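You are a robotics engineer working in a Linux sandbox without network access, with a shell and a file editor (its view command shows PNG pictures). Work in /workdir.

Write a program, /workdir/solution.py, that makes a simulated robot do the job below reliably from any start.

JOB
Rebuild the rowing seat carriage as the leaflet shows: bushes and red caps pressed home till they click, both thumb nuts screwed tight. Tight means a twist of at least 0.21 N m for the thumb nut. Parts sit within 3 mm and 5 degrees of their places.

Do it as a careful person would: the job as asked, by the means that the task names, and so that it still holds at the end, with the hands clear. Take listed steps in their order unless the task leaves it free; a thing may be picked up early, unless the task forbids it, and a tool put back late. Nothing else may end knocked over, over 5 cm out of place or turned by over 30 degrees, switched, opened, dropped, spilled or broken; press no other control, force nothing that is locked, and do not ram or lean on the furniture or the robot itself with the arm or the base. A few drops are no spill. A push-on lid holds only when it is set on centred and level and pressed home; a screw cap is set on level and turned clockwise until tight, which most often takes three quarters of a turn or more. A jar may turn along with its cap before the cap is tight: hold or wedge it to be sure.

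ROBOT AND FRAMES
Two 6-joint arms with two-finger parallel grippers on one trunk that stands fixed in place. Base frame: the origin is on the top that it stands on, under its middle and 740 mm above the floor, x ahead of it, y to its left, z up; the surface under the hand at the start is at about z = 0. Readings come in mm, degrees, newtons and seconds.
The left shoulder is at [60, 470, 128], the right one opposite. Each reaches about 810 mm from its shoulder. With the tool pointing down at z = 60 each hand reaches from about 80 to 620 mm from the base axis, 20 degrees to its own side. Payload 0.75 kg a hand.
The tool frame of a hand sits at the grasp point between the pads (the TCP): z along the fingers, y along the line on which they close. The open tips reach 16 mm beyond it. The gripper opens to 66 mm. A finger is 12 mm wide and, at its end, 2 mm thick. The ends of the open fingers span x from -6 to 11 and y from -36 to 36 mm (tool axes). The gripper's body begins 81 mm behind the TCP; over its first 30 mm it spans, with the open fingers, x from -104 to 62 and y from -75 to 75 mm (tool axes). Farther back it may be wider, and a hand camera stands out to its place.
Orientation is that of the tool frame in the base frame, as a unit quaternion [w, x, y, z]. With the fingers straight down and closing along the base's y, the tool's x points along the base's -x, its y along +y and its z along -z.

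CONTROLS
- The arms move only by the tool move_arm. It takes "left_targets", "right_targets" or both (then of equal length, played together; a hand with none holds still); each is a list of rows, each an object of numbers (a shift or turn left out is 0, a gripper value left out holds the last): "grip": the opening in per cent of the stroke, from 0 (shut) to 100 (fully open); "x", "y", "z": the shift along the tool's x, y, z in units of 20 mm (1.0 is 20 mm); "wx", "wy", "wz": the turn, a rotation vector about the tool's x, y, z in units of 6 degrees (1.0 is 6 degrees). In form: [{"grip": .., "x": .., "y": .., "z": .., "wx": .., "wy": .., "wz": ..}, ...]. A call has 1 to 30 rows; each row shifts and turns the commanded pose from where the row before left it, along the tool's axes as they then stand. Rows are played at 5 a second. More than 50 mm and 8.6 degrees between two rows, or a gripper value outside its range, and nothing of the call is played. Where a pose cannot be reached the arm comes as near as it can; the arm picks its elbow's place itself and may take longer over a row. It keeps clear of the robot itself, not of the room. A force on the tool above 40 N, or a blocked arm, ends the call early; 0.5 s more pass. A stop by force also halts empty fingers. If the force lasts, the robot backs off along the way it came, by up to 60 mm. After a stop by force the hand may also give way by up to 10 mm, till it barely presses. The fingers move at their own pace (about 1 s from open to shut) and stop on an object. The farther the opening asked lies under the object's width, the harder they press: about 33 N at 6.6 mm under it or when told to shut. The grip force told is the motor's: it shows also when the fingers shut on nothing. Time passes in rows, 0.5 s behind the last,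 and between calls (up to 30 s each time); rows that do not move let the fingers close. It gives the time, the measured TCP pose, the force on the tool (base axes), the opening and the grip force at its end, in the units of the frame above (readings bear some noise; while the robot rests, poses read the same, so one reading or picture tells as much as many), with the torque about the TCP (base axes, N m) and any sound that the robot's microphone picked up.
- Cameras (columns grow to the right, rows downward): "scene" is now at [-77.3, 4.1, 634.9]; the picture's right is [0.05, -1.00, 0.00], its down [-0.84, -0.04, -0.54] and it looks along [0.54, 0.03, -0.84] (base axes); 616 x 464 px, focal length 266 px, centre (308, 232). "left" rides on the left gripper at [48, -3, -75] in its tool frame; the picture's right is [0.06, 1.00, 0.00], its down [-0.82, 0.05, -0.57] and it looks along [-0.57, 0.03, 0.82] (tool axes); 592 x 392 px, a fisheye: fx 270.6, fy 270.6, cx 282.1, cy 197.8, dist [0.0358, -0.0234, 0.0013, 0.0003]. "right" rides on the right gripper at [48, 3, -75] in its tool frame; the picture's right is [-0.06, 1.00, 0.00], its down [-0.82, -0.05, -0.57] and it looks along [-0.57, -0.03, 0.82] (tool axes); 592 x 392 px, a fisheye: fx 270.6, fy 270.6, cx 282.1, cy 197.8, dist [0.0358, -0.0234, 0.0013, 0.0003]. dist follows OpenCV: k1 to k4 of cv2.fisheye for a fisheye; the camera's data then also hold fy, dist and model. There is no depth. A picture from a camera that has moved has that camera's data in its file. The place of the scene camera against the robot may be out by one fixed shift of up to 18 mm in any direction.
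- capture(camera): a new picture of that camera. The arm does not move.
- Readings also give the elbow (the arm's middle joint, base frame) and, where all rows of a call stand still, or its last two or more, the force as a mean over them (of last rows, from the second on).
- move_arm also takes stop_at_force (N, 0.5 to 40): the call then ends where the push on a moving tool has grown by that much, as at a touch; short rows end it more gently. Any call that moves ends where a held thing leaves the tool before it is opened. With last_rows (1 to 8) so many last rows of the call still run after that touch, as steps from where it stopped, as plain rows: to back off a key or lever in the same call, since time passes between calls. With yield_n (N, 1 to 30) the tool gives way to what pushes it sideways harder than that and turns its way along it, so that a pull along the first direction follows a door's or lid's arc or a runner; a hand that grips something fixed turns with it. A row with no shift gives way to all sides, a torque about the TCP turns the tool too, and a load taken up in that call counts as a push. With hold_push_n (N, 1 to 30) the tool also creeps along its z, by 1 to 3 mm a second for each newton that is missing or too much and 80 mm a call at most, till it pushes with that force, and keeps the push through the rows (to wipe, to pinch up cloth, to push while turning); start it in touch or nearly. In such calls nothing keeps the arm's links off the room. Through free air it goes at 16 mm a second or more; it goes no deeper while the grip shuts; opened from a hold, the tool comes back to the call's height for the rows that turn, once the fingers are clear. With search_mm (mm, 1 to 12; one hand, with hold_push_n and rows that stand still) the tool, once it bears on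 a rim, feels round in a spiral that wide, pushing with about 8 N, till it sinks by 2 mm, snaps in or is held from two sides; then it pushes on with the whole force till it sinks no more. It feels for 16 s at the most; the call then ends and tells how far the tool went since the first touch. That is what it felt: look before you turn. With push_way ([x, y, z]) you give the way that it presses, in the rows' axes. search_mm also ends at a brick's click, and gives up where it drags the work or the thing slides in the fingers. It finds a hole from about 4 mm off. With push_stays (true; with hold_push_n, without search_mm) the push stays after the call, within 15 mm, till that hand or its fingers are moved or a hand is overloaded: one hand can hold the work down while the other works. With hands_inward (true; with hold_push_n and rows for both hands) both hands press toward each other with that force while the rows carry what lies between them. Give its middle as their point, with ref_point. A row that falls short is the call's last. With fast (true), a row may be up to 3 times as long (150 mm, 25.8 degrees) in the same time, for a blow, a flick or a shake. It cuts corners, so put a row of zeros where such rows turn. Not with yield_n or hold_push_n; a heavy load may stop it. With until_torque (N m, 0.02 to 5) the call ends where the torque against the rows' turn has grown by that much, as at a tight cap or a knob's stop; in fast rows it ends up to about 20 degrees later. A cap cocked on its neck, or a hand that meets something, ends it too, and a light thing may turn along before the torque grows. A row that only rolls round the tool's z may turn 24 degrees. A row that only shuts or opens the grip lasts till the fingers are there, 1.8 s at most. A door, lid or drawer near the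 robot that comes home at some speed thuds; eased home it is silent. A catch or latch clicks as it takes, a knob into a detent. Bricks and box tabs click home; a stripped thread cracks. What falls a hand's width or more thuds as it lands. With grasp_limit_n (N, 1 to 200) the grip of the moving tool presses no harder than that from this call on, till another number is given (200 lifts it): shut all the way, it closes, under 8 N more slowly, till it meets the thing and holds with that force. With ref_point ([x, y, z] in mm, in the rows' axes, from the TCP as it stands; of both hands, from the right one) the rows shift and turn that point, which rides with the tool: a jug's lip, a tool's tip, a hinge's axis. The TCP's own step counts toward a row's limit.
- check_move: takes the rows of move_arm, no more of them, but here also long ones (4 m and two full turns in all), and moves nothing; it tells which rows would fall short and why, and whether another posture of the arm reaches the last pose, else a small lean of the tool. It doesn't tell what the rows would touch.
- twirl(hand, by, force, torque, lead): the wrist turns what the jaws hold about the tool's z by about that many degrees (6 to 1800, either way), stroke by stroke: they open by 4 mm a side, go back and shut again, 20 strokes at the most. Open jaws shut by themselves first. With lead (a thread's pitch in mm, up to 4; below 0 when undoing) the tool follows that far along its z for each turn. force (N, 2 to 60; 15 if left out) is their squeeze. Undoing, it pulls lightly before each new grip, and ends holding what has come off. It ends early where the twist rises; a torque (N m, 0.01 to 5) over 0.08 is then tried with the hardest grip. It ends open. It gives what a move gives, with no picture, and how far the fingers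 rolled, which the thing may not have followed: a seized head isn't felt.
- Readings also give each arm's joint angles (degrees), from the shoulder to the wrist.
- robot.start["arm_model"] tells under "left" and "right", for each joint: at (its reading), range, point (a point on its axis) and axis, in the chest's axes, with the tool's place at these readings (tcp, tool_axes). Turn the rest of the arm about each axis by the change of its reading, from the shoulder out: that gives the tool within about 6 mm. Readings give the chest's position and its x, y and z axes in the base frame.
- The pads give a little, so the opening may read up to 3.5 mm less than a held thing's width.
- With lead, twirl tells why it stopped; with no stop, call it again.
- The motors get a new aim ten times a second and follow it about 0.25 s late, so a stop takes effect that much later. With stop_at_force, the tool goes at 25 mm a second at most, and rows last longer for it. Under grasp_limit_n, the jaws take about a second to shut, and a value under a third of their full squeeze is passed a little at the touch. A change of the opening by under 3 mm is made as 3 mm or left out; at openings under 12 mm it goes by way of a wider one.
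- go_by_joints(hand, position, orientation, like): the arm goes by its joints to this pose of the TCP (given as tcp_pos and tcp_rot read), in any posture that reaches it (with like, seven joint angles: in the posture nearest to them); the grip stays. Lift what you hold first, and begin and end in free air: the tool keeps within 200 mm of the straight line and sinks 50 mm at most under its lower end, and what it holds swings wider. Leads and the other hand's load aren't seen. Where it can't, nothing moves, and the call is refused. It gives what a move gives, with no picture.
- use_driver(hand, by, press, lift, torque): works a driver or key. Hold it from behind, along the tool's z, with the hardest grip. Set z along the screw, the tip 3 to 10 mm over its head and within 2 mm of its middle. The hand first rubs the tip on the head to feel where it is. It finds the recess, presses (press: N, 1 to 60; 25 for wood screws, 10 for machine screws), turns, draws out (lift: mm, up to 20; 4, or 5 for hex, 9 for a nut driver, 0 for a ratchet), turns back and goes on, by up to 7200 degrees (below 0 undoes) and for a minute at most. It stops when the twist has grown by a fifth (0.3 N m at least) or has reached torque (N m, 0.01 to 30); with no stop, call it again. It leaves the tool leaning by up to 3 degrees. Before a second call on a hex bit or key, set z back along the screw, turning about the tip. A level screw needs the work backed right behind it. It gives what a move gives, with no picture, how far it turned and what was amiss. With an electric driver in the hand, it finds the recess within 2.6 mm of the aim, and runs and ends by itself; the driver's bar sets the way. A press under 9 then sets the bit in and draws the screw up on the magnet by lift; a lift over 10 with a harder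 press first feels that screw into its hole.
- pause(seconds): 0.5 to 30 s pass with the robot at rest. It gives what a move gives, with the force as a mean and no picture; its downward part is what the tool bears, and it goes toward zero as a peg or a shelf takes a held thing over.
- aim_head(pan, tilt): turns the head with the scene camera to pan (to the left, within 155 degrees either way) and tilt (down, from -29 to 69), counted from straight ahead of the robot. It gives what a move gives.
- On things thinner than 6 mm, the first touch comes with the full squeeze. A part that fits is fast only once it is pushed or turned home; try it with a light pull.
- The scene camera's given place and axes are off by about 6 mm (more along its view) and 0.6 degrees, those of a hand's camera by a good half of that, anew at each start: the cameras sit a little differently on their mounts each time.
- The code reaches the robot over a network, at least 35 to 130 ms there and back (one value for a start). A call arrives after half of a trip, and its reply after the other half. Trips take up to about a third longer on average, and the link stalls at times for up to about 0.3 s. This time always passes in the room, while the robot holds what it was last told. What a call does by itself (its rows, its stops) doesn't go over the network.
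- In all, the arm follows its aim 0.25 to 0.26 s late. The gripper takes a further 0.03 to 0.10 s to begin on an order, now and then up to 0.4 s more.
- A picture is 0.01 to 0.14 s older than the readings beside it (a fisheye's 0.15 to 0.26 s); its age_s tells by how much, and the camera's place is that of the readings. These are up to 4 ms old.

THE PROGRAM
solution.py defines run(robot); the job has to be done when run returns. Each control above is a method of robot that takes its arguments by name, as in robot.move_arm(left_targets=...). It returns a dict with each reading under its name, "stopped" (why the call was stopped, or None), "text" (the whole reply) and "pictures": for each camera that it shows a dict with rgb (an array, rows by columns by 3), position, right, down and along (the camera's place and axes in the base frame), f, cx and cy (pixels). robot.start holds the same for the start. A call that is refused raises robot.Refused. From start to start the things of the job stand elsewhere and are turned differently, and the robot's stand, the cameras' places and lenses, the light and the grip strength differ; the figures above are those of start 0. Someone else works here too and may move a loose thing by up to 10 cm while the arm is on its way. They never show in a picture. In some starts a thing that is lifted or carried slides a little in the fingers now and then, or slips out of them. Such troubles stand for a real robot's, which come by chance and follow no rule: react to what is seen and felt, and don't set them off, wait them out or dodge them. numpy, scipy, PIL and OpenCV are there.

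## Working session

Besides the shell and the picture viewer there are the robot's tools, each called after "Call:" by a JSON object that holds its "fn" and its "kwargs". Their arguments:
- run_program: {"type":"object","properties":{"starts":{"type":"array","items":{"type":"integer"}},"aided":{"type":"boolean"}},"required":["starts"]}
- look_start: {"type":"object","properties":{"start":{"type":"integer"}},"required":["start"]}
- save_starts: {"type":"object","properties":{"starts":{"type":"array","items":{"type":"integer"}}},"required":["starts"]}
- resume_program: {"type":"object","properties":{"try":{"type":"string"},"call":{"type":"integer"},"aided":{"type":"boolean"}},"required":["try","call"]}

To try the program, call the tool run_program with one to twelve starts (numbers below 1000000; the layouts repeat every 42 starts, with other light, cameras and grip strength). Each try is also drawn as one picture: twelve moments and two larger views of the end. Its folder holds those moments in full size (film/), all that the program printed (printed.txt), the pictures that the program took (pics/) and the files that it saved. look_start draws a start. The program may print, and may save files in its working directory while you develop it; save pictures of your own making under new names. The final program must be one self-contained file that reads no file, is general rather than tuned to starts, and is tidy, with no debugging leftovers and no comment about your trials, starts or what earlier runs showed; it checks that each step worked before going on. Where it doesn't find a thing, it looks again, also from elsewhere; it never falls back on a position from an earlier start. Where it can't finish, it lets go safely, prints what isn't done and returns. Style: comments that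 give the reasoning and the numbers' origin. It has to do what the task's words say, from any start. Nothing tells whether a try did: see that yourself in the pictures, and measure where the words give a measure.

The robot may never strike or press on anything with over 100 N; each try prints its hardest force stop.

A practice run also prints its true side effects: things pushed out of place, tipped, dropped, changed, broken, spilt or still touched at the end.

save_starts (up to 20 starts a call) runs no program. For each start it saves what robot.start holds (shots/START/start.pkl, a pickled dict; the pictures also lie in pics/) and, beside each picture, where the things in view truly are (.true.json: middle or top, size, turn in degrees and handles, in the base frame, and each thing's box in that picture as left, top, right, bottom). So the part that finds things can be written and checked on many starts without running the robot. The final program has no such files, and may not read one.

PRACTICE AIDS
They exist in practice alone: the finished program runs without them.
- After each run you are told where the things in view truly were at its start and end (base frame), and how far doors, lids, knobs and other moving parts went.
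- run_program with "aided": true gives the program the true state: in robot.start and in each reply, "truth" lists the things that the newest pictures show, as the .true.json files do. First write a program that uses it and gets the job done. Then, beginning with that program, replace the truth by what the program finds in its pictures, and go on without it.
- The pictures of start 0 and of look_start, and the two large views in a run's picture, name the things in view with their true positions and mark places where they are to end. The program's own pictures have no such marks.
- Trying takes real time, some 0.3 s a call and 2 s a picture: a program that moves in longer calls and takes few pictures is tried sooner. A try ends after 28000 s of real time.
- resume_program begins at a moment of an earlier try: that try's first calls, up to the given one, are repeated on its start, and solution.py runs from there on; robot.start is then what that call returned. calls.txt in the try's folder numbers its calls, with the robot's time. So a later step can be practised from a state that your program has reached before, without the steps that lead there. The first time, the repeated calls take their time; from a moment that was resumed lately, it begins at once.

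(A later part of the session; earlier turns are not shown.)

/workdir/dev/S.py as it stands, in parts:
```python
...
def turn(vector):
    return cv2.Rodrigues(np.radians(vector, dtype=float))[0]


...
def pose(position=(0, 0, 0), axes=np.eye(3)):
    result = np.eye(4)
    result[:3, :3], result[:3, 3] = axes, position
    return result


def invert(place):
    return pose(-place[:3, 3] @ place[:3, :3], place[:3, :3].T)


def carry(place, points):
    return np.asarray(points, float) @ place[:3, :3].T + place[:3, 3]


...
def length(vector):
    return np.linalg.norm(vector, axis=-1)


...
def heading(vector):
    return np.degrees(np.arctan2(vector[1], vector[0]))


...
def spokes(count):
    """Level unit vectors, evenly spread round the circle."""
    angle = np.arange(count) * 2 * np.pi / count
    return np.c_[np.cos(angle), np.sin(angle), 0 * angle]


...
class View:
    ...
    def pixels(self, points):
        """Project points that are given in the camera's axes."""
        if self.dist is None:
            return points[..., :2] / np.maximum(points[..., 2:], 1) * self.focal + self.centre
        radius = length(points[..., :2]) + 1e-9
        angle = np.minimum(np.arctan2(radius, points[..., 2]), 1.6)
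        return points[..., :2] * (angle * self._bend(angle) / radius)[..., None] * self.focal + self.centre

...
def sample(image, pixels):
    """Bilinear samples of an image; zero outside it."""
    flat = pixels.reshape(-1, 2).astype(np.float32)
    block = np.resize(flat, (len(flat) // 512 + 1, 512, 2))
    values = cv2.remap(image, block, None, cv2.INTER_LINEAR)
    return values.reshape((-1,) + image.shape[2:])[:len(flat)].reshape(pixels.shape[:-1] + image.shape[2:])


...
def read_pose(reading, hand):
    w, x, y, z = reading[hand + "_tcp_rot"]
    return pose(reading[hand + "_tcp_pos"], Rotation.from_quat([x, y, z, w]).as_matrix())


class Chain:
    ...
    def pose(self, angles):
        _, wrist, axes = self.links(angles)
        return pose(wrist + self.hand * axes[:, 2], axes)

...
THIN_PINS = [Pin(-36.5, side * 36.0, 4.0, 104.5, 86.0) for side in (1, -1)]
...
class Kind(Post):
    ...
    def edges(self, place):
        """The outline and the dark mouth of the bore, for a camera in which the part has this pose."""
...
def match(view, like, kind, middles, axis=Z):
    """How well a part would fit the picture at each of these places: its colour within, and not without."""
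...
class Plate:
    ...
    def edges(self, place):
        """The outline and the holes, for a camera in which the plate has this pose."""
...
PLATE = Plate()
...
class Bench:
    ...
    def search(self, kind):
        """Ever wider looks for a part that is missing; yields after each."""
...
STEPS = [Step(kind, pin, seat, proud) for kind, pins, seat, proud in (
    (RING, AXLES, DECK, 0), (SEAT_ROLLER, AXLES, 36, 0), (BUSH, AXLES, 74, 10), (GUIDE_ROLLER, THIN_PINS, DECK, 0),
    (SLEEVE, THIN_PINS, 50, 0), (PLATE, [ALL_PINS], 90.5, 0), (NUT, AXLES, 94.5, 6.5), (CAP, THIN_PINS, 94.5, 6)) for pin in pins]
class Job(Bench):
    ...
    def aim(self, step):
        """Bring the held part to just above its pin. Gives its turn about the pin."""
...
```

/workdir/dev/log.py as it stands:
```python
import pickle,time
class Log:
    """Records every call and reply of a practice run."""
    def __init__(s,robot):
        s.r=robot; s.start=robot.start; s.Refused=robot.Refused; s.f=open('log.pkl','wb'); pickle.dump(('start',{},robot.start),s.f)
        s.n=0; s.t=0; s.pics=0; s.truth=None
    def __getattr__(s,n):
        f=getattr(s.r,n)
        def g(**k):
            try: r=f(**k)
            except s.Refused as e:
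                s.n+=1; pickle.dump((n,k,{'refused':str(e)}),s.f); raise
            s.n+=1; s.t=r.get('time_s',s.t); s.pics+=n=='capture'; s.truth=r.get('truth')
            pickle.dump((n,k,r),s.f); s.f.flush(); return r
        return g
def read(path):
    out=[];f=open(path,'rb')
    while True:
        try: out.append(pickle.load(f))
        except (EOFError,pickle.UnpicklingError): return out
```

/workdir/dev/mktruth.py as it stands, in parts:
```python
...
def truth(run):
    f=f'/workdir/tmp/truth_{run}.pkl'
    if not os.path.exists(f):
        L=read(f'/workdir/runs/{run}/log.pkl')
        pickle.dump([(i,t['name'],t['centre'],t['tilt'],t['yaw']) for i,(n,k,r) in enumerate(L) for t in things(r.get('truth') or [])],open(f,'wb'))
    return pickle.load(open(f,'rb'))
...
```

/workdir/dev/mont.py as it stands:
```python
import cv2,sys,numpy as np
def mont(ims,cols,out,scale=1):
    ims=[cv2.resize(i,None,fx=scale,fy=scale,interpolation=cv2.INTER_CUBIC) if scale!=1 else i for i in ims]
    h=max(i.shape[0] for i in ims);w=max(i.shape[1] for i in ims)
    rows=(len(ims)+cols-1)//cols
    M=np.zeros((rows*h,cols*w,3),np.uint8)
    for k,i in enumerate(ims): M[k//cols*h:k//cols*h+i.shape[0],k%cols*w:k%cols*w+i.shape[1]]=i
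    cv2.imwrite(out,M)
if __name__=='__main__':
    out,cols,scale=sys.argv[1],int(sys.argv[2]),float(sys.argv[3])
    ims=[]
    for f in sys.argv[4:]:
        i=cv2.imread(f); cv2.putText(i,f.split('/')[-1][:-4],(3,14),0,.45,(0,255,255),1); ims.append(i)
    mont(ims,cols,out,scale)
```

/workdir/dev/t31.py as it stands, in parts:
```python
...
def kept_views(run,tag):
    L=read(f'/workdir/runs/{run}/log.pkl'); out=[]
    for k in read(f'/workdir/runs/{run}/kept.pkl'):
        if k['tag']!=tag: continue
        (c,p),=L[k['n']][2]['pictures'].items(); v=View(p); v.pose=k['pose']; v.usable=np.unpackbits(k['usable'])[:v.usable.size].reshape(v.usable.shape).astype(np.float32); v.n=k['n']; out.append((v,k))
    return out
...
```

View /workdir/tmp/a.png

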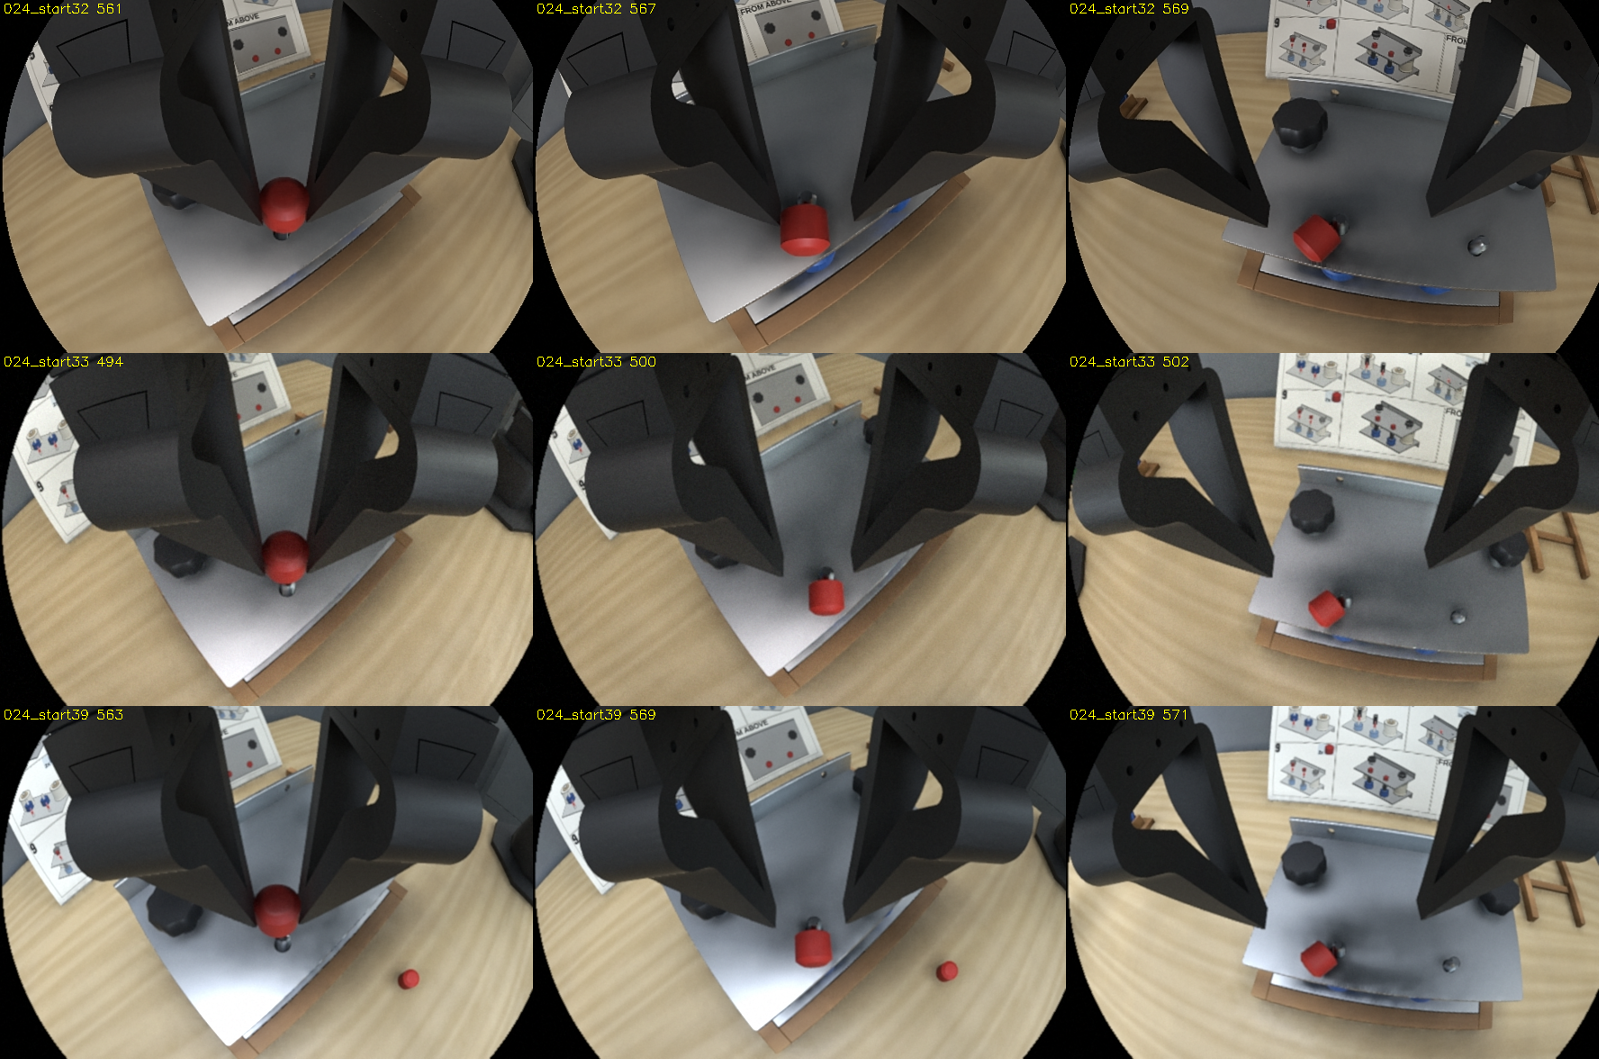

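```bash
cd /workdir/dev; cat mktruth.py; cat t31.py; cat fits.py; cat replay.py; cat ../src/20_view.py | sed -n 95,223p
```

```text
"""cache of true things per call: tmp/truth_RUN.pkl -> list of (call, name, centre, tilt, yaw)"""
import sys,pickle,glob,os
from log import read
def things(T):
    if isinstance(T,dict): return [t for v in T.values() for t in things(v)] if 'name' not in T else [T]
    if isinstance(T,list): return [t for v in T for t in things(v)]
    return []
def truth(run):
    f=f'/workdir/tmp/truth_{run}.pkl'
    if not os.path.exists(f):
        L=read(f'/workdir/runs/{run}/log.pkl')
        pickle.dump([(i,t['name'],t['centre'],t['tilt'],t['yaw']) for i,(n,k,r) in enumerate(L) for t in things(r.get('truth') or [])],open(f,'wb'))
    return pickle.load(open(f,'rb'))
if __name__=='__main__':
    for r in sys.argv[1:]:
        for d in sorted(glob.glob(f'/workdir/runs/{r}_*')): print(d,len(truth(os.path.basename(d))))
from replay import *
from mont import mont
import time
def kept_views(run,tag):
    L=read(f'/workdir/runs/{run}/log.pkl'); out=[]
    for k in read(f'/workdir/runs/{run}/kept.pkl'):
        if k['tag']!=tag: continue
        (c,p),=L[k['n']][2]['pictures'].items(); v=View(p); v.pose=k['pose']; v.usable=np.unpackbits(k['usable'])[:v.usable.size].reshape(v.usable.shape).astype(np.float32); v.n=k['n']; out.append((v,k))
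    return out
if __name__=='__main__':
  ims=[]
  for s in(0,3,7):
    for v,k in kept_views(f'015_start{s}','plate'):
        t=time.time(); fits=[]
        for yaw in(0,180):
            place=k['place']@pose(axes=turn(Z*yaw)); po=lambda st:invert(v.pose)@nudge(place,st)
            mean,cov=np.zeros(6),np.diag(np.square([8,8,8,6,6,4.]))
            st=search_edges(v,PLATE.edges(po(mean)),po,mean,cov,likeness(v,'grey'),(12,8,5,3,2))
            f=fit_edges(v,PLATE.edges,po,mean,cov,(5,3,2,1.5),state=st); fits.append((f.share,nudge(place,f.state),f))
        b=max(fits,key=lambda x:x[0]); P=b[1]
        print(s,v.n,[round(x[0],2) for x in fits],b[2].count,carry(P,[0,0,11]),P[:3,2]*57.3,round(heading(P[:3,0]),1),step_to(P,k['place'])[:3],round(time.time()-t,2))
        c=invert(v.pose)@P; px=v.pixels(carry(c,PLATE.edges(c).points)); ims.append(crop(v,np.clip(px,0,[592,392]),450,.8,px))
  mont(ims,4,'/workdir/tmp/a.png')
"""python3 fits.py COLS SIZE run:n1,n2 ... : crops with the kept part fits drawn (raw | overlay)"""
import sys
from replay import *
from mont import mont
from t31 import kept_views
K={k.name:k for k in KINDS+[PLATE]}
ims=[]
for spec in sys.argv[3:]:
    run,ns=spec.split(':'); kv=kept_views(run,'part')
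    for n in map(int,ns.split(',')):
        c=[(v,k) for v,k in kv if v.n==n]
        if not c: print('none',run,n); continue
        v,k=max(c,key=lambda x:x[1]['share']); kind=K[k['kind']]; P=invert(k['eye'])@k['result']
        px=v.pixels(carry(P,kind.edges(P).points)); hull=np.clip(v.pixels(carry(P,kind.hull)),0,[592,392])
        for pts in((),px):
            im=crop(v,hull,int(sys.argv[2]),.55,pts,pad=14); cv2.putText(im,f"{run[4:]} {n} {k['share']:.2f}",(3,14),0,.5,(0,255,255),1); ims.append(im)
mont(ims,int(sys.argv[1]),'/workdir/tmp/a.png')
import sys; sys.path.insert(0,'/workdir/dev')
from S import *; from log import read
np.set_printoptions(precision=2,suppress=True,linewidth=200)
def jac(ch,q):
    return np.array([step_to(ch.pose(q+d),ch.pose(q)) for d in .01*np.eye(6)]).T/.01
def torques(ch,q,r,h):
    J=jac(ch,q); return (J[:3].T@np.array(r[h+'_force'])/1000+np.radians(J[3:]).T@np.array(r[h+'_torque']))*57.296
def commands(L,h):
    """yield (index, name, args, reply, list of commanded poses)"""
    cmd=None
    for i,(n,k,r) in enumerate(L):
        path=[]
        if n=='go_by_joints' and k['hand']==h:
            w,x,y,z=k['orientation']; cmd=pose(k['position'],Rotation.from_quat([x,y,z,w]).as_matrix()); path=[cmd]
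        elif n=='move_arm' and h+'_targets' in k and cmd is not None:
            for row in k[h+'_targets']:
                cmd=cmd@pose([20*row.get(a,0) for a in 'xyz'],turn([6*row.get(a,0) for a in('wx','wy','wz')])); path.append(cmd)
        if path: yield i,n,k,r,path
def crop(v,pix,size=360,gam=1,pts=(),pad=8):
    lo,hi=pix.min(0),pix.max(0); c=np.round((lo+hi)/2); s=int((hi-lo).max()/2+pad)
    im=cv2.getRectSubPix(v.rgb,(2*s+1,2*s+1),tuple(map(float,c)))
    im=cv2.resize((255*(im[:,:,::-1]/255.)**gam).astype(np.uint8),(size,size),interpolation=cv2.INTER_CUBIC); k=size/(2*s+1)
    for u in pts: cv2.circle(im,tuple((((u-c+s+.5)*k-.5)*16).astype(int)),14,(0,255,0),-1,cv2.LINE_AA,4)
    return im[::-1,::-1].copy() if v.dist is not None else im
def hand_view(L,i,arms):
    """view of capture i with the given arms' beliefs"""
    h=L[i][1]['camera']; a=arms[h]; r=[x[2] for x in L[:i] if h+'_tcp_pos' in x[2]][-1]; a.note(r)
    class R:
        def capture(s,camera): return L[i][2]
    a.robot=R(); return a.picture()
def new_arms(L):
    class R: start=L[0][2]
    b=Belief(); arms={h:Arm(R,h,b) for h in('left','right')}
    for h,a in arms.items(): a.find_fingers(R.start['pictures'][h])
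    return arms
class End(BaseException): pass
class Replay:
    """Gives the logged replies in order."""
    class Refused(Exception): pass
    def __init__(s,run,stop=10**9):
        import glob
        s.L=read(glob.glob(f'/workdir/runs/{run}/log.pkl')[0]); s.start=s.L[0][2]; s.n=0; s.stop=stop
    def __getattr__(s,n):
        def g(**k):
            s.n+=1
            if s.n>=len(s.L) or s.n>s.stop or s.L[s.n][0]!=n: s.n-=1; s.asked=n,k; raise End()
            if 'refused' in s.L[s.n][2]: raise s.Refused(s.L[s.n][2]['refused'])
            return s.L[s.n][2]
        return g
def heightmap(room,marks=()):
    im=cv2.applyColorMap(np.clip(room.heights*255/300,0,255).astype(np.uint8),cv2.COLORMAP_TURBO); im=cv2.resize(im,None,fx=3,fy=3,interpolation=0)
    px=lambda p:tuple((((np.array(p[:2])-CORNER)/CELL+.5)*3)[::-1].astype(int).tolist())
    for pl,sh in room.things(): cv2.polylines(im,[cv2.convexHull(np.array([px(p) for p in carry(pl,sh.hull)]))],True,(255,255,255),1)
    for p in marks: cv2.circle(im,px(p),2,(0,255,0),-1)
    return im[::-1,::-1].copy()
    return np.maximum.reduce([abs(red) / 0.08, abs(yellow) / 0.15, abs(red + yellow) / 0.16, abs(light) / 1.1])


def disc(radius):
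    return cv2.getStructuringElement(cv2.MORPH_ELLIPSE, (2 * radius + 1,) * 2)


def sample(image, pixels):
    """Bilinear samples of an image; zero outside it."""
    flat = pixels.reshape(-1, 2).astype(np.float32)
    block = np.resize(flat, (len(flat) // 512 + 1, 512, 2))
    values = cv2.remap(image, block, None, cv2.INTER_LINEAR)
    return values.reshape((-1,) + image.shape[2:])[:len(flat)].reshape(pixels.shape[:-1] + image.shape[2:])


# ------------------------------------------------------------------ fitting edges

Edges = namedtuple("Edges", "points along outward")
Fit = namedtuple("Fit", "state cov share count")


def straight(start, end, outward, spacing=4.0, trim=2.0):
    """Points on a straight edge, short of its corners."""
    start, end = np.array(start, float), np.array(end, float)
    span, along = length(end - start), unit(end - start)
    points = start + np.linspace(trim, span - trim, max(int(span / spacing), 3))[:, None] * along
    return Edges(points, np.tile(along, (len(points), 1)), np.tile(outward, (len(points), 1)).astype(float))


def joined(edges):
    return Edges(*map(np.concatenate, zip(*edges)))


def outline(view, place, edges):
    """Pixels and outward normals of edges whose owner has this pose in the camera."""
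    pixels, ahead, outside = (view.pixels(carry(place, edges.points + 0.2 * way))
                              for way in (0, edges.along, edges.outward))
    normals = unit((ahead - pixels)[:, ::-1] * [1, -1])
    return pixels, normals * np.where(((outside - pixels) * normals).sum(1) < 0, -1, 1)[:, None]


def any_change(colours):
    """Strength of a colour step of either sign, along profiles sampled every half pixel."""
    return length(colours[:, 3:] - colours[:, :-3]) / np.sqrt(3)


def to_lighter(colours):
    light = colours.mean(-1)
    return light[:, 3:] - light[:, :-3]


def to_wood(colours):
    """A step from grey metal to wood: red less blue, scaled so that the metal reads zero."""
    inside = colours[:, :3].mean(1) + 1
    warmth = colours[..., 0] - colours[..., 2] * np.median(inside[:, 0] / inside[:, 2])
    return warmth[:, 3:] - warmth[:, :-3]


def find_edges(view, pixels, normals, span, strength_of):
    """Offset of the clearest step within span pixels along each normal, if seen, and if clear."""
    offsets = np.arange(-span - 1.25, span + 1.3, 0.5)
    probes = pixels[:, None] + offsets[:, None] * normals[:, None]
    seen = sample(view.usable, probes).min(1) > 0.9
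    if not seen.any():
        return np.zeros(len(pixels)), seen, seen
    strength = np.zeros((len(pixels), len(offsets) - 3))
    strength[seen] = strength_of(sample(view.rgb, probes[seen]))
    middles = offsets[3:] - 0.75
    before, here, after = strength[:, :-2], strength[:, 1:-1], strength[:, 2:]
    peaks = np.where((here >= before) & (here >= after), here, 0)
    best = np.arange(len(pixels)), (peaks * np.exp(-0.5 * (middles[1:-1] / span) ** 2)).argmax(1)
    bend = np.minimum(before[best] - 2 * here[best] + after[best], -1e-6)
    # The grain of the pictures makes steps of up to about 5 grey levels.
    return (middles[best[1] + 1] + 0.25 * np.clip((before[best] - after[best]) / bend, -1, 1),
            seen, peaks[best] > 6)


def fit_edges(view, edges_of, place_of, mean, cov, spans, strength_of=any_change, state=None):
    """Kalman update of a state from the edges of a thing whose pose in the camera is place_of(state).

    The edges are sought within ever smaller spans. share is the part of the
    count of points in view that end up within 0.8 px of a clear edge.
    """
    state = mean if state is None else state
    for span in spans:
        place = place_of(state)
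        edges = edges_of(place)
        pixels, normals = outline(view, place, edges)
        offsets, seen, clear = find_edges(view, pixels, normals, span, strength_of)
        if clear.sum() < 6:
            return Fit(mean, cov, 0.0, int(seen.sum()))
        moves = np.array([((view.pixels(carry(nudge(place, d), edges.points)) - pixels) * normals).sum(1) / 0.05
                          for d in 0.05 * np.eye(6)] + [np.ones(len(pixels))]).T
        # The seventh unknown: blur and shading make a whole outline look up to 0.25 px larger or smaller.
        chain = np.vstack([slopes(place_of, state), 0 * state])
        spread, back = chain @ cov @ chain.T + np.diag([0] * 6 + [0.25 ** 2]), chain @ (mean - state)
        misses = offsets
        for _ in range(5):
            # Neighbouring points err alike, so all together count as 16 readings good to 0.25 px.
            weights = clear / (1 + (misses / (0.3 * span)) ** 2) ** 2 * min(16 / clear.sum(), 0.3) / 0.25 ** 2
            information = moves.T @ (moves * weights[:, None])
            blend = np.linalg.inv(np.eye(7) + information @ spread)
            pull = blend @ moves.T @ (weights * (offsets - moves @ back))
            misses = offsets - moves @ (back + spread @ pull)
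        gain = cov @ chain.T
        state = mean + gain @ pull
    cov = cov - gain @ blend @ information @ gain.T
    return Fit(state, (cov + cov.T) / 2, (clear & (abs(misses) < 0.8)).sum() / seen.sum(), int(seen.sum()))


def search_edges(view, edges, place_of, mean, cov, inside, reaches=(7, 5, 3, 2)):
    """A start for fit_edges: the likely state in which the image 'inside' falls most across the edges."""
    random = np.random.default_rng(0)
    place, chain = place_of(mean), slopes(place_of, mean)
    spread = chain @ cov @ chain.T + 1e-6 * np.eye(6)
    edges = Edges(*(part[::max(len(part) // 60, 1)] for part in edges))
    best, scatter = np.zeros(6), 1.5 * spread
    for reach in reaches:
        normals = outline(view, nudge(place, best), edges)[1]
        steps = np.vstack([best, random.multivariate_normal(best, scatter, 2500)])
        axes = Rotation.from_rotvec(steps[:, 3:], degrees=True).as_matrix() @ place[:3, :3]
        pixels = view.pixels(edges.points @ axes.transpose(0, 2, 1) + place[:3, 3] + steps[:, None, :3])
        soft = cv2.GaussianBlur(inside, (0, 0), 0.35 * reach)
        inner, outer = pixels - reach * normals, pixels + reach * normals
        score = ((sample(soft, inner) - sample(soft, outer))
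                 * sample(view.usable, inner) * sample(view.usable, outer)).mean(1)
        good = steps[np.argsort(-score)[:15]]
        best, scatter = good[0], (good - good[0]).T @ (good - good[0]) / len(good) + 0.002 * spread
    return mean + cov @ chain.T @ np.linalg.solve(spread, best)
```

```bash
cd /workdir/dev; cat > t70.py <<'EOF'
"""true aim error of the held part over its pin, in level tool axes"""
import re,glob,os,sys
from replay import *
from mktruth import truth
rows=[]
for d in sorted(g for r in sys.argv[1:] for g in glob.glob(f'/workdir/runs/{r}_start*')):
    run=os.path.basename(d); T=truth(run); N=open(d+'/notes.txt').read().splitlines(); L=None
    fr=[t for t in T if 'frame' in t[1]]
    step=None
    for i,l in enumerate(N):
        m=re.search(r'STEP (\d+)',l)
        if m: step=int(m[1])
        if step is None or 'frame right' not in l or ' load ' not in N[i-1]: continue
        j=i+1
        while j<len(N) and ('settle' in N[j] or ' load ' in N[j]): j+=1
        if j==i+1 or j>=len(N) or 'reach' not in N[j]: continue
        n=int(re.match(r'\[(\d+)',N[j-1])[1]); n0=int(re.match(r'\[(\d+)',l)[1]); st=STEPS[step]
        if st.kind is PLATE: continue
        f=[t for t in fr if t[0]<=n][-1]; F=pose([*f[2][:2],0],turn(Z*(f[4]+90))); pin=carry(F,[st.pin.x,st.pin.y,0])
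        c=[t for t in T if t[0]==n and t[1]==st.kind.name and t[2][2]>95]
        if not c: continue
        c=min(c,key=lambda t:length(np.array(t[2][:2])-pin[:2]))
        if L is None: L=read(d+'/log.pkl')
        tool=read_pose(L[n][2],'right'); e=np.r_[np.array(c[2][:2])-pin[:2],0]
        miss=np.array(re.findall(r'-?\d+\.?\d*',N[j-1].split('settle')[1])[:3],float) if 'settle' in N[j-1] else np.zeros(3)
        e=e+miss*[1,1,0]
        et=e@tool[:3,:3]; dz=c[2][2]-st.kind.height/2-(st.pin.top+7)+miss[2]
        rows.append((run,step,n0,et[0],et[1],dz,heading(-tool[:3,0]),float(l.split('frame right')[1].split()[0])))
import pickle; pickle.dump(rows,open('/workdir/tmp/aim.pkl','wb'))
for s in range(15):
    a=np.array([r[3:] for r in rows if r[1]==s])
    if len(a): print(s,STEPS[s].kind.name,len(a),'mean',a[:,:3].mean(0),'sd',a[:,:3].std(0),'max',length(a[:,:2]).max().round(1),'head',np.median(a[:,3]).round())
for r in rows:
    if r[1]>=11 and np.hypot(r[3],r[4])>2: print(r[0],r[1],r[2],np.array(r[3:]))
EOF
python3 t70.py 024 020 023
```

```text
0 spacer ring 35 mean [ 0.18  0.41 -0.32] sd [1.06 1.11 1.3 ] max 5.4 head -88.0
1 spacer ring 31 mean [ 0.14 -0.29 -0.04] sd [0.92 1.2  0.72] max 2.9 head 94.0
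2 seat roller 32 mean [ 0.84 -0.07  0.39] sd [1.04 0.75 0.78] max 5.0 head -16.0
3 seat roller 28 mean [ 0.89 -0.28  0.64] sd [1.01 0.94 0.65] max 2.9 head 104.0
4 bronze bush 36 mean [-0.05 -0.02 -1.3 ] sd [1.09 0.96 1.16] max 3.0 head -84.0
5 bronze bush 24 mean [ 0.15 -0.36 -0.34] sd [1.06 0.83 0.64] max 2.5 head 92.0
6 guide roller 24 mean [1.24 0.14 0.99] sd [0.55 0.66 0.77] max 2.5 head 14.0
7 guide roller 24 mean [0.98 0.27 1.31] sd [0.5  0.59 0.64] max 2.3 head -11.0
8 spacer sleeve 24 mean [ 0.4   0.04 -0.47] sd [0.72 0.59 0.57] max 1.8 head -17.0
9 spacer sleeve 24 mean [ 0.56 -0.18 -0.21] sd [0.85 0.69 0.78] max 2.5 head 51.0
11 thumb nut 29 mean [-0.27  0.12 -0.84] sd [1.12 1.26 0.77] max 2.8 head -149.0
12 thumb nut 23 mean [-0.83  0.27  0.47] sd [1.12 1.61 2.93] max 3.3 head 90.0
13 push cap 29 mean [1.89 0.37 1.17] sd [1.75 1.38 0.83] max 7.0 head -37.0
14 push cap 19 mean [1.28 1.26 1.22] sd [1.6  1.51 1.05] max 6.0 head 49.0
020_start10 11 440 [  -0.77    2.38   -0.3  -164.49    0.84]
020_start10 11 459 [ -0.55   2.41  -0.6  149.52   0.85]
020_start10 12 568 [ 0.9   2.64 -0.2  92.27  0.83]
020_start10 14 650 [ 3.46  2.05  2.5  45.02  0.78]
020_start12 12 704 [-1.44 -2.21 10.2  94.21  0.93]
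020_start12 12 721 [ -0.06  -2.34   9.4  138.78   0.94]
020_start12 13 879 [  2.08   0.44   1.   -36.72   0.86]
020_start14 12 513 [-2.57  1.02  0.3  80.93  0.92]
020_start14 13 580 [  2.41   2.69   0.3  -37.07   0.87]
020_start14 14 596 [ 0.79  3.95  1.8  49.02  0.81]
020_start15 14 604 [ 2.65  1.54  1.2  49.19  0.87]
020_start18 14 580 [ 2.84  0.62  2.5  53.13  0.88]
023_start20 11 723 [   0.06    2.02   -1.   -161.57    0.88]
023_start20 12 956 [ 0.94  2.47 -0.7  93.8   0.84]
023_start21 11 486 [  -2.77   -0.09   -2.2  -152.59    0.98]
023_start21 12 781 [-2.07  1.67 -0.5  85.26  0.9 ]
023_start21 13 850 [  3.92  -1.74   1.8  -41.42   0.89]
023_start23 11 512 [  -2.23    0.72   -0.7  -147.69    0.91]
023_start23 12 581 [ -1.71   1.58  -0.9  106.26   0.89]
023_start28 11 544 [  -1.11   -2.42   -1.1  -148.89    1.  ]
023_start28 13 934 [  2.59   1.07   0.1  -32.64   0.91]
023_start29 12 966 [-2.02 -1.24  0.   93.91  0.84]
023_start29 13 1045 [  2.41   3.01   2.2  -28.32   0.8 ]
023_start30 11 458 [ -2.21  -0.07  -1.2  163.33   0.84]
023_start30 12 1322 [-1.99  2.68  0.2  87.65  0.93]
023_start30 13 1413 [  5.04  -2.53  -1.7  -33.85   0.8 ]
023_start30 14 1473 [ 3.22  5.01 -0.2  49.53  0.88]
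023_start30 14 1513 [  -2.7    -0.19   -0.2  -178.05    0.97]
023_start30 14 1574 [ 0.55  2.21  1.1  91.15  0.93]
024_start25 13 549 [  2.52  -1.12   1.9  -36.53   0.94]
024_start25 14 567 [ 2.14  2.38  1.8  46.16  0.77]
024_start27 13 801 [  0.1    2.5    0.7  -39.15   0.92]
024_start32 12 490 [-1.93  1.68 -0.8  87.56  0.92]
024_start32 13 561 [  4.71   0.66   1.2  -32.78   0.8 ]
024_start32 13 602 [ 1.74  1.68  1.5  14.15  0.83]
024_start33 12 434 [ -0.71   2.92  -1.   105.53   0.8 ]
024_start33 13 494 [  2.84  -0.86   0.7  -36.5    0.96]
024_start33 13 597 [6.95 0.85 1.4  7.81 0.63]
024_start35 14 593 [ 2.07 -0.21  0.8  48.95  0.94]
024_start36 13 832 [  2.97  -1.87   1.6  -36.94   0.92]
024_start36 14 866 [ 3.6   1.22  2.2  54.15  0.83]
024_start37 14 609 [ 2.98  2.68  0.8  46.33  0.98]
024_start39 11 424 [   1.07   -2.39   -0.3  -149.35    0.69]
024_start39 13 563 [  3.68  -0.7    1.9  -39.41   0.78]
024_start39 13 626 [ 0.23  2.31  1.3  58.89  1.  ]
024_start40 11 422 [  -0.35   -2.2    -2.3  -162.47    0.74]
024_start40 12 498 [-1.85 -1.47 -0.7  91.98  0.9 ]
024_start40 13 585 [  2.52   0.38   0.3  -39.65   0.85]
```

```bash
cd /workdir/dev; cat > t71.py <<'EOF'
import sys
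from replay import *
from mont import mont
from t31 import kept_views
ims=[]
for spec in sys.argv[1:]:
    run,ns=spec.split(':'); kv=kept_views(run,'frame')
    for n in map(int,ns.split(',')):
        v,k=[(v,k) for v,k in kv if v.n==n][0]
        P=invert(k['result']); e=PLATE.edges(P); px=v.pixels(carry(P,e.points))
        im=cv2.resize(v.rgb[:,:,::-1].astype(np.uint8),None,fx=2,fy=2,interpolation=cv2.INTER_CUBIC)
        us=sample(v.usable,px)>.9
        for u,ok in zip(px,us):
            if ok: cv2.circle(im,tuple(((u*2+.5)*16).astype(int)),24,(0,255,0),-1,cv2.LINE_AA,4)
        for pin in THIN_PINS:
            for z in (4,14):
              for u in v.pixels(carry(P,[pin.x,pin.y,z]+4*spokes(12))): cv2.circle(im,tuple(((u*2+.5)*16).astype(int)),12,(0,255,255),-1,cv2.LINE_AA,4)
        im=im[::-1,::-1][100:784,200:1000].copy(); cv2.putText(im,f'{run} {n} {k["share"]:.2f}',(3,14),0,.5,(0,255,255),1); ims.append(im)
mont(ims,2,'/workdir/tmp/a.png')
EOF
python3 t71.py 024_start32:561 024_start33:597 024_start39:563 024_start37:609
```

```text
(no output)
```

View /workdir/tmp/a.png

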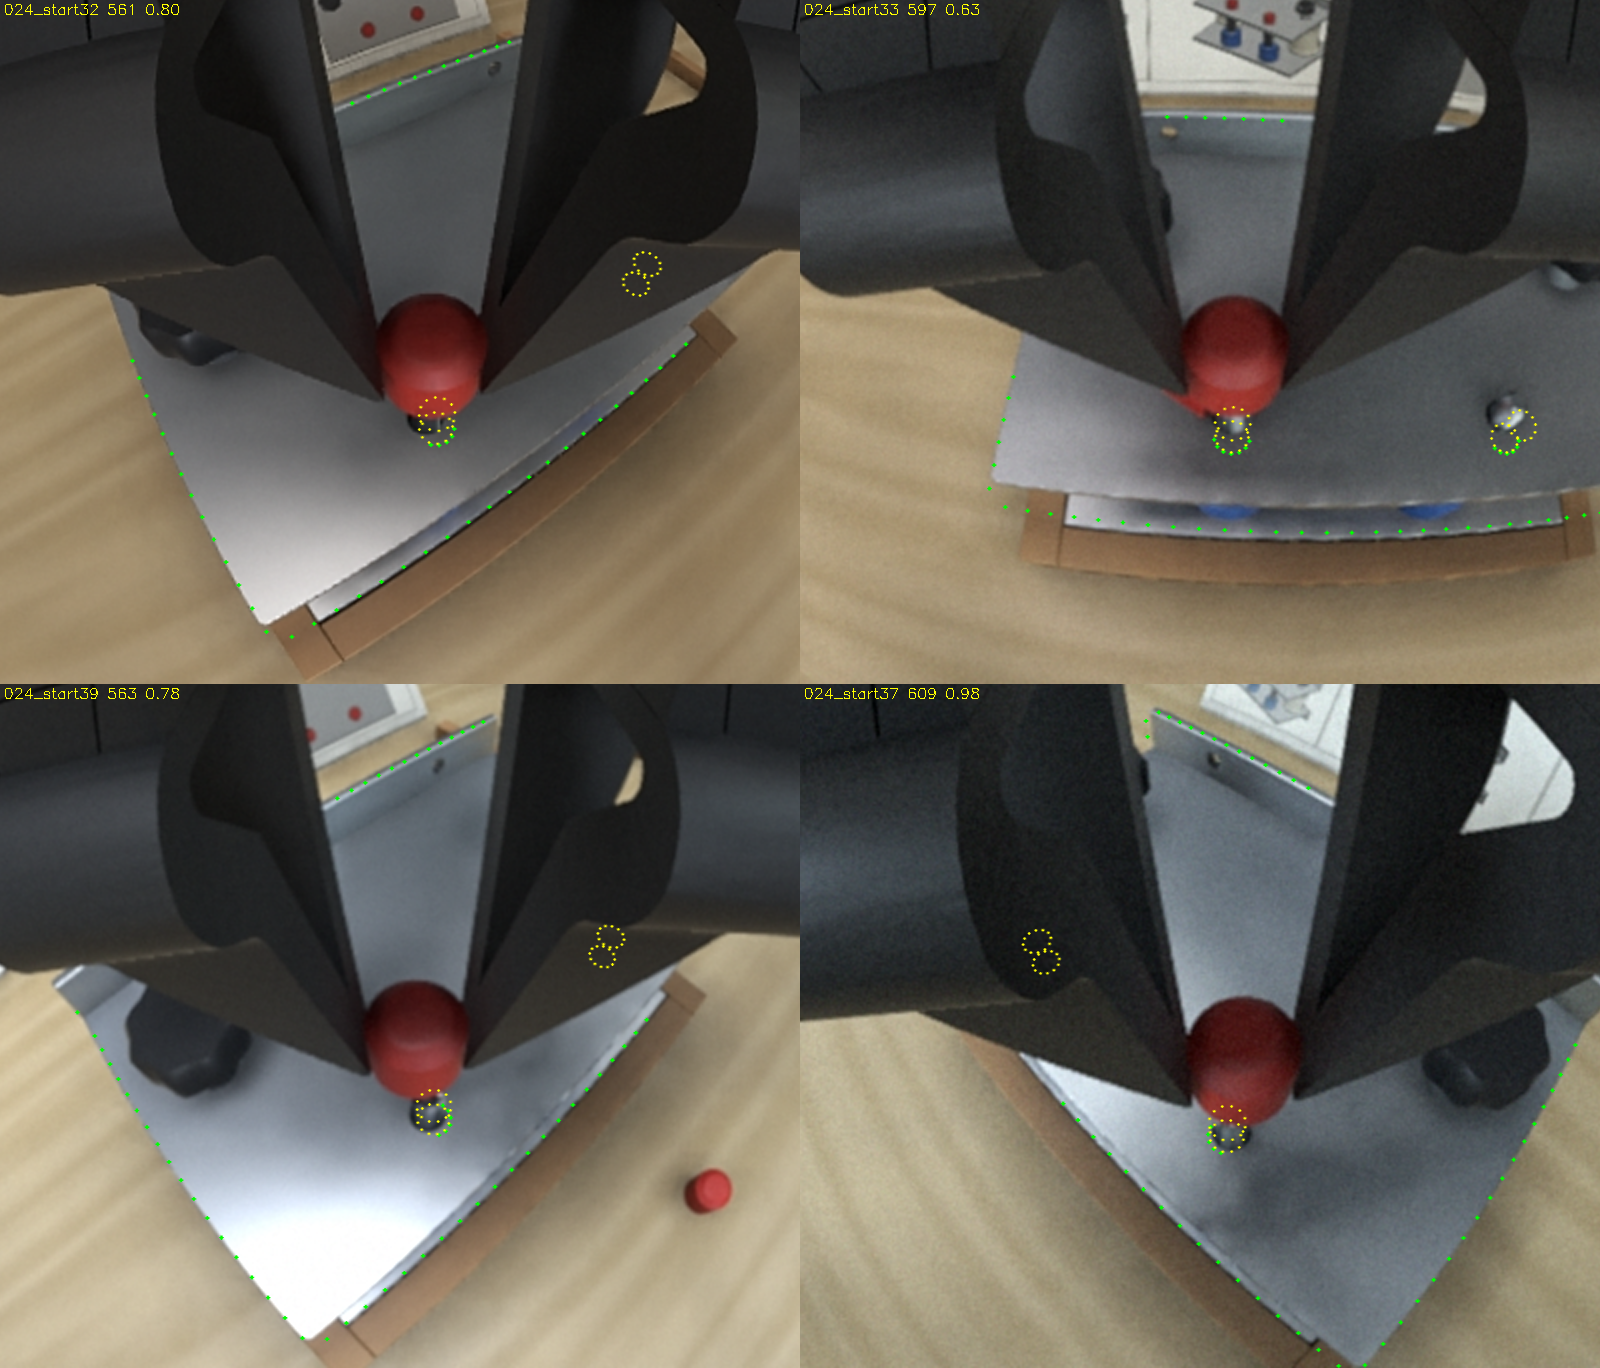

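```bash
cd /workdir/dev; cat devhead.py; ls ../runs/024_start32 | head -30; grep -l "ckpt\|checkpoint" *.py
```

```text
import sys,pickle,traceback; sys.path.insert(0,'/workdir/dev')
from log import Log
np.set_printoptions(precision=1,suppress=True,linewidth=220)
_notes=open('notes.txt','w'); _log=[None]
def say(*a):
    L=_log[0]
    print(f"[{L.n} p{L.pics} t{L.t:.0f}]",*[f"{x:.2f}" if isinstance(x,(float,np.floating)) else x for x in a],file=_notes,flush=True)
def logged(robot):
    _log[0]=Log(robot); return _log[0]
_kept=open('kept.pkl','wb')
def keep(tag,view,**k):
    pickle.dump(dict(tag=tag,n=view.n,pose=view.pose,usable=np.packbits(view.usable>0),**k),_kept); _kept.flush()
_init=View.__init__
def _new(s,p): _init(s,p); s.n=_log[0].n
View.__init__=_new
def _plain(job):
    def parts(ps): return [(p.kind.name,p.place,p.score,p.close) for p in ps]
    r=job.room
    return dict(mean=job.belief.mean,cov=job.belief.cov,fitted=parts(r.fitted),loose=parts(r.loose),upset=[k.name for k in r.upset],heights=r.heights.astype(np.float16),top=r.top,
      hands=[dict({k:getattr(h,k) for k in('angles','command','sure','way','lag','lag_cov','bias')},reading={k:v for k,v in h.reading.items() if k not in('pictures','truth')}) for h in job.hands])
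_cp=open('states.pkl','wb')
def checkpoint(job,done):
    pickle.dump((done,_log[0].n,_plain(job)),_cp); _cp.flush()
_run=run
def run(robot):
    try: _run(robot)
    except Exception: say(traceback.format_exc()); print('CRASH')
calls.txt
film
film.png
kept.pkl
log.pkl
notes.txt
pics
printed.txt
solution.py
states.pkl
S.py
devhead.py
```

```bash
cd /workdir/dev; cat > t72.py <<'EOF'
"""cache the first aiming look of each step: view, belief, arm angles, load, truth"""
import re,glob,os,sys,pickle
from replay import *
from mktruth import truth
out=[]
for d in sorted(g for r in sys.argv[1:] for g in glob.glob(f'/workdir/runs/{r}_start*')):
    run=os.path.basename(d); T=truth(run); N=open(d+'/notes.txt').read().splitlines()
    L=read(d+'/log.pkl'); K=read(d+'/kept.pkl'); ST={s[0]:s for s in read(d+'/states.pkl')}
    fr=[t for t in T if 'frame' in t[1]]; step=None; done=set()
    for i,l in enumerate(N):
        m=re.search(r'STEP (\d+)',l)
        if m: step=int(m[1])
        if step is None or 'frame right' not in l: continue
        if step in done: continue
        done.add(step)
        if ' load ' not in N[i-1]: continue
        n=int(re.match(r'\[(\d+)',l)[1]); st=STEPS[step]
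        kf=[k for k in K if k['tag']=='frame' and k['n']==n]; kp=[k for k in K if k['tag']=='part' and k['n']==n]
        f=[t for t in fr if t[0]<=n][-1]; F=pose([*f[2][:2],0],turn(Z*(f[4]+90))); pin=carry(F,[st.pin.x,st.pin.y,0])
        c=[t for t in T if t[0] in(n-1,n) and t[1]==st.kind.name and t[2][2]>110]
        if not c or not kf or not kp: continue
        c=min(c,key=lambda t:length(np.array(t[2][:2])-pin[:2]))
        pic=dict(L[n][2]['pictures']['right']); pic['rgb']=cv2.imencode('.png',np.asarray(pic['rgb']))[1]
        start={k:v for k,v in L[0][2].items() if k not in('truth','pictures')}; p0=dict(L[0][2]['pictures']['right']); p0['rgb']=np.zeros((4,4,3),np.uint8); start['pictures']={'right':p0}
        out.append(dict(run=run,step=step,n=n,pic=pic,start=start,mean=ST[step][2]['mean'],cov=ST[step][2]['cov'],kf=kf[0],load=max(kp,key=lambda k:k['share']),true=carry(invert(F),c[2]),width=[x[2] for x in L[:n] if 'right_width' in x[2]][-1]['right_width']))
    print(run,len(out),flush=True)
pickle.dump([o for o in out if o['step']>10],open('/workdir/tmp/aims_lid.pkl','wb'))
pickle.dump([o for o in out if o['step']<=10 and o['run'][:3]=='024'],open('/workdir/tmp/aims_deck.pkl','wb'))
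EOF
time python3 t72.py 024 020 023 | tail -2; ls -la ../tmp/aims*; sed -n 1,60p ../src/20_view.py
```

```text
024_start40 370
024_start41 375
-rw-r--r-- 1 agent agent 51257263 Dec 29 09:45 ../tmp/aims_deck.pkl
-rw-r--r-- 1 agent agent 33285136 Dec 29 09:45 ../tmp/aims_lid.pkl


# ------------------------------------------------------------------ pictures

class View:
    """A picture, its lens, and the best known pose of the camera that took it."""

    def __init__(self, picture):
        self.rgb = picture["rgb"].astype(np.float32)
        axes = np.array([picture["right"], picture["down"], picture["along"]]).T
        self.pose = pose(picture["position"], Rotation.from_matrix(axes).as_matrix())
        self.focal = np.array([picture["f"], picture.get("fy", picture["f"])])
        self.centre = np.array([picture["cx"], picture["cy"]]) - 0.5
        self.dist = picture.get("dist")
        # Where the room is seen. A fisheye's picture ends 305 px from its middle.
        height, width = self.rgb.shape[:2]
        self.usable = np.ones((height, width), np.float32)
        if self.dist is not None:
            rows, columns = np.mgrid[:height, :width]
            self.usable[np.hypot(columns - self.centre[0], rows - self.centre[1]) > 290] = 0

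    def pixels(self, points):
        """Project points that are given in the camera's axes."""
        if self.dist is None:
            return points[..., :2] / np.maximum(points[..., 2:], 1) * self.focal + self.centre
        radius = length(points[..., :2]) + 1e-9
        angle = np.minimum(np.arctan2(radius, points[..., 2]), 1.6)
        return points[..., :2] * (angle * self._bend(angle) / radius)[..., None] * self.focal + self.centre

    def _bend(self, angle):
        square, (k1, k2, k3, k4) = angle * angle, self.dist
        return 1 + square * (k1 + square * (k2 + square * (k3 + square * k4)))

    def project(self, points):
        return self.pixels(carry(invert(self.pose), points))

    def rays(self, pixels):
        flat = (np.asarray(pixels, float) - self.centre) / self.focal
        radius = length(flat)[..., None] + 1e-9
        angle = np.arctan(radius) if self.dist is None else radius
        for _ in range(0 if self.dist is None else 6):
            angle = radius / self._bend(angle)
        return np.concatenate([flat * np.sin(angle) / radius, np.cos(angle)], -1) @ self.pose[:3, :3].T

    def on_level(self, pixels, height):
        """Where the pixels' rays meet a level plane; far away if they never do."""
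        rays, eye = self.rays(pixels), self.pose[:3, 3]
        return eye + rays * (max(eye[2] - height, 1) / np.maximum(-rays[..., 2:], 0.02))

    def cover(self, pixels, margin=3):
        """Mark the convex hull of these pixels as hidden."""
        hull = cv2.convexHull(np.clip(pixels, -3000, 3000).round().astype(np.int32))
        cv2.fillConvexPoly(self.usable, hull, 0)
        cv2.polylines(self.usable, [hull], True, 0, 2 * margin)

    def without(self, silhouettes):
        """A copy in which these hulls, too, are hidden."""
        view = copy(self)
        view.tones, view.table, view.usable = self.tones, self.table, self.usable.copy()
        for pixels in silhouettes:
real	0m12.396s
user	0m9.925s
sys	0m2.285s
```

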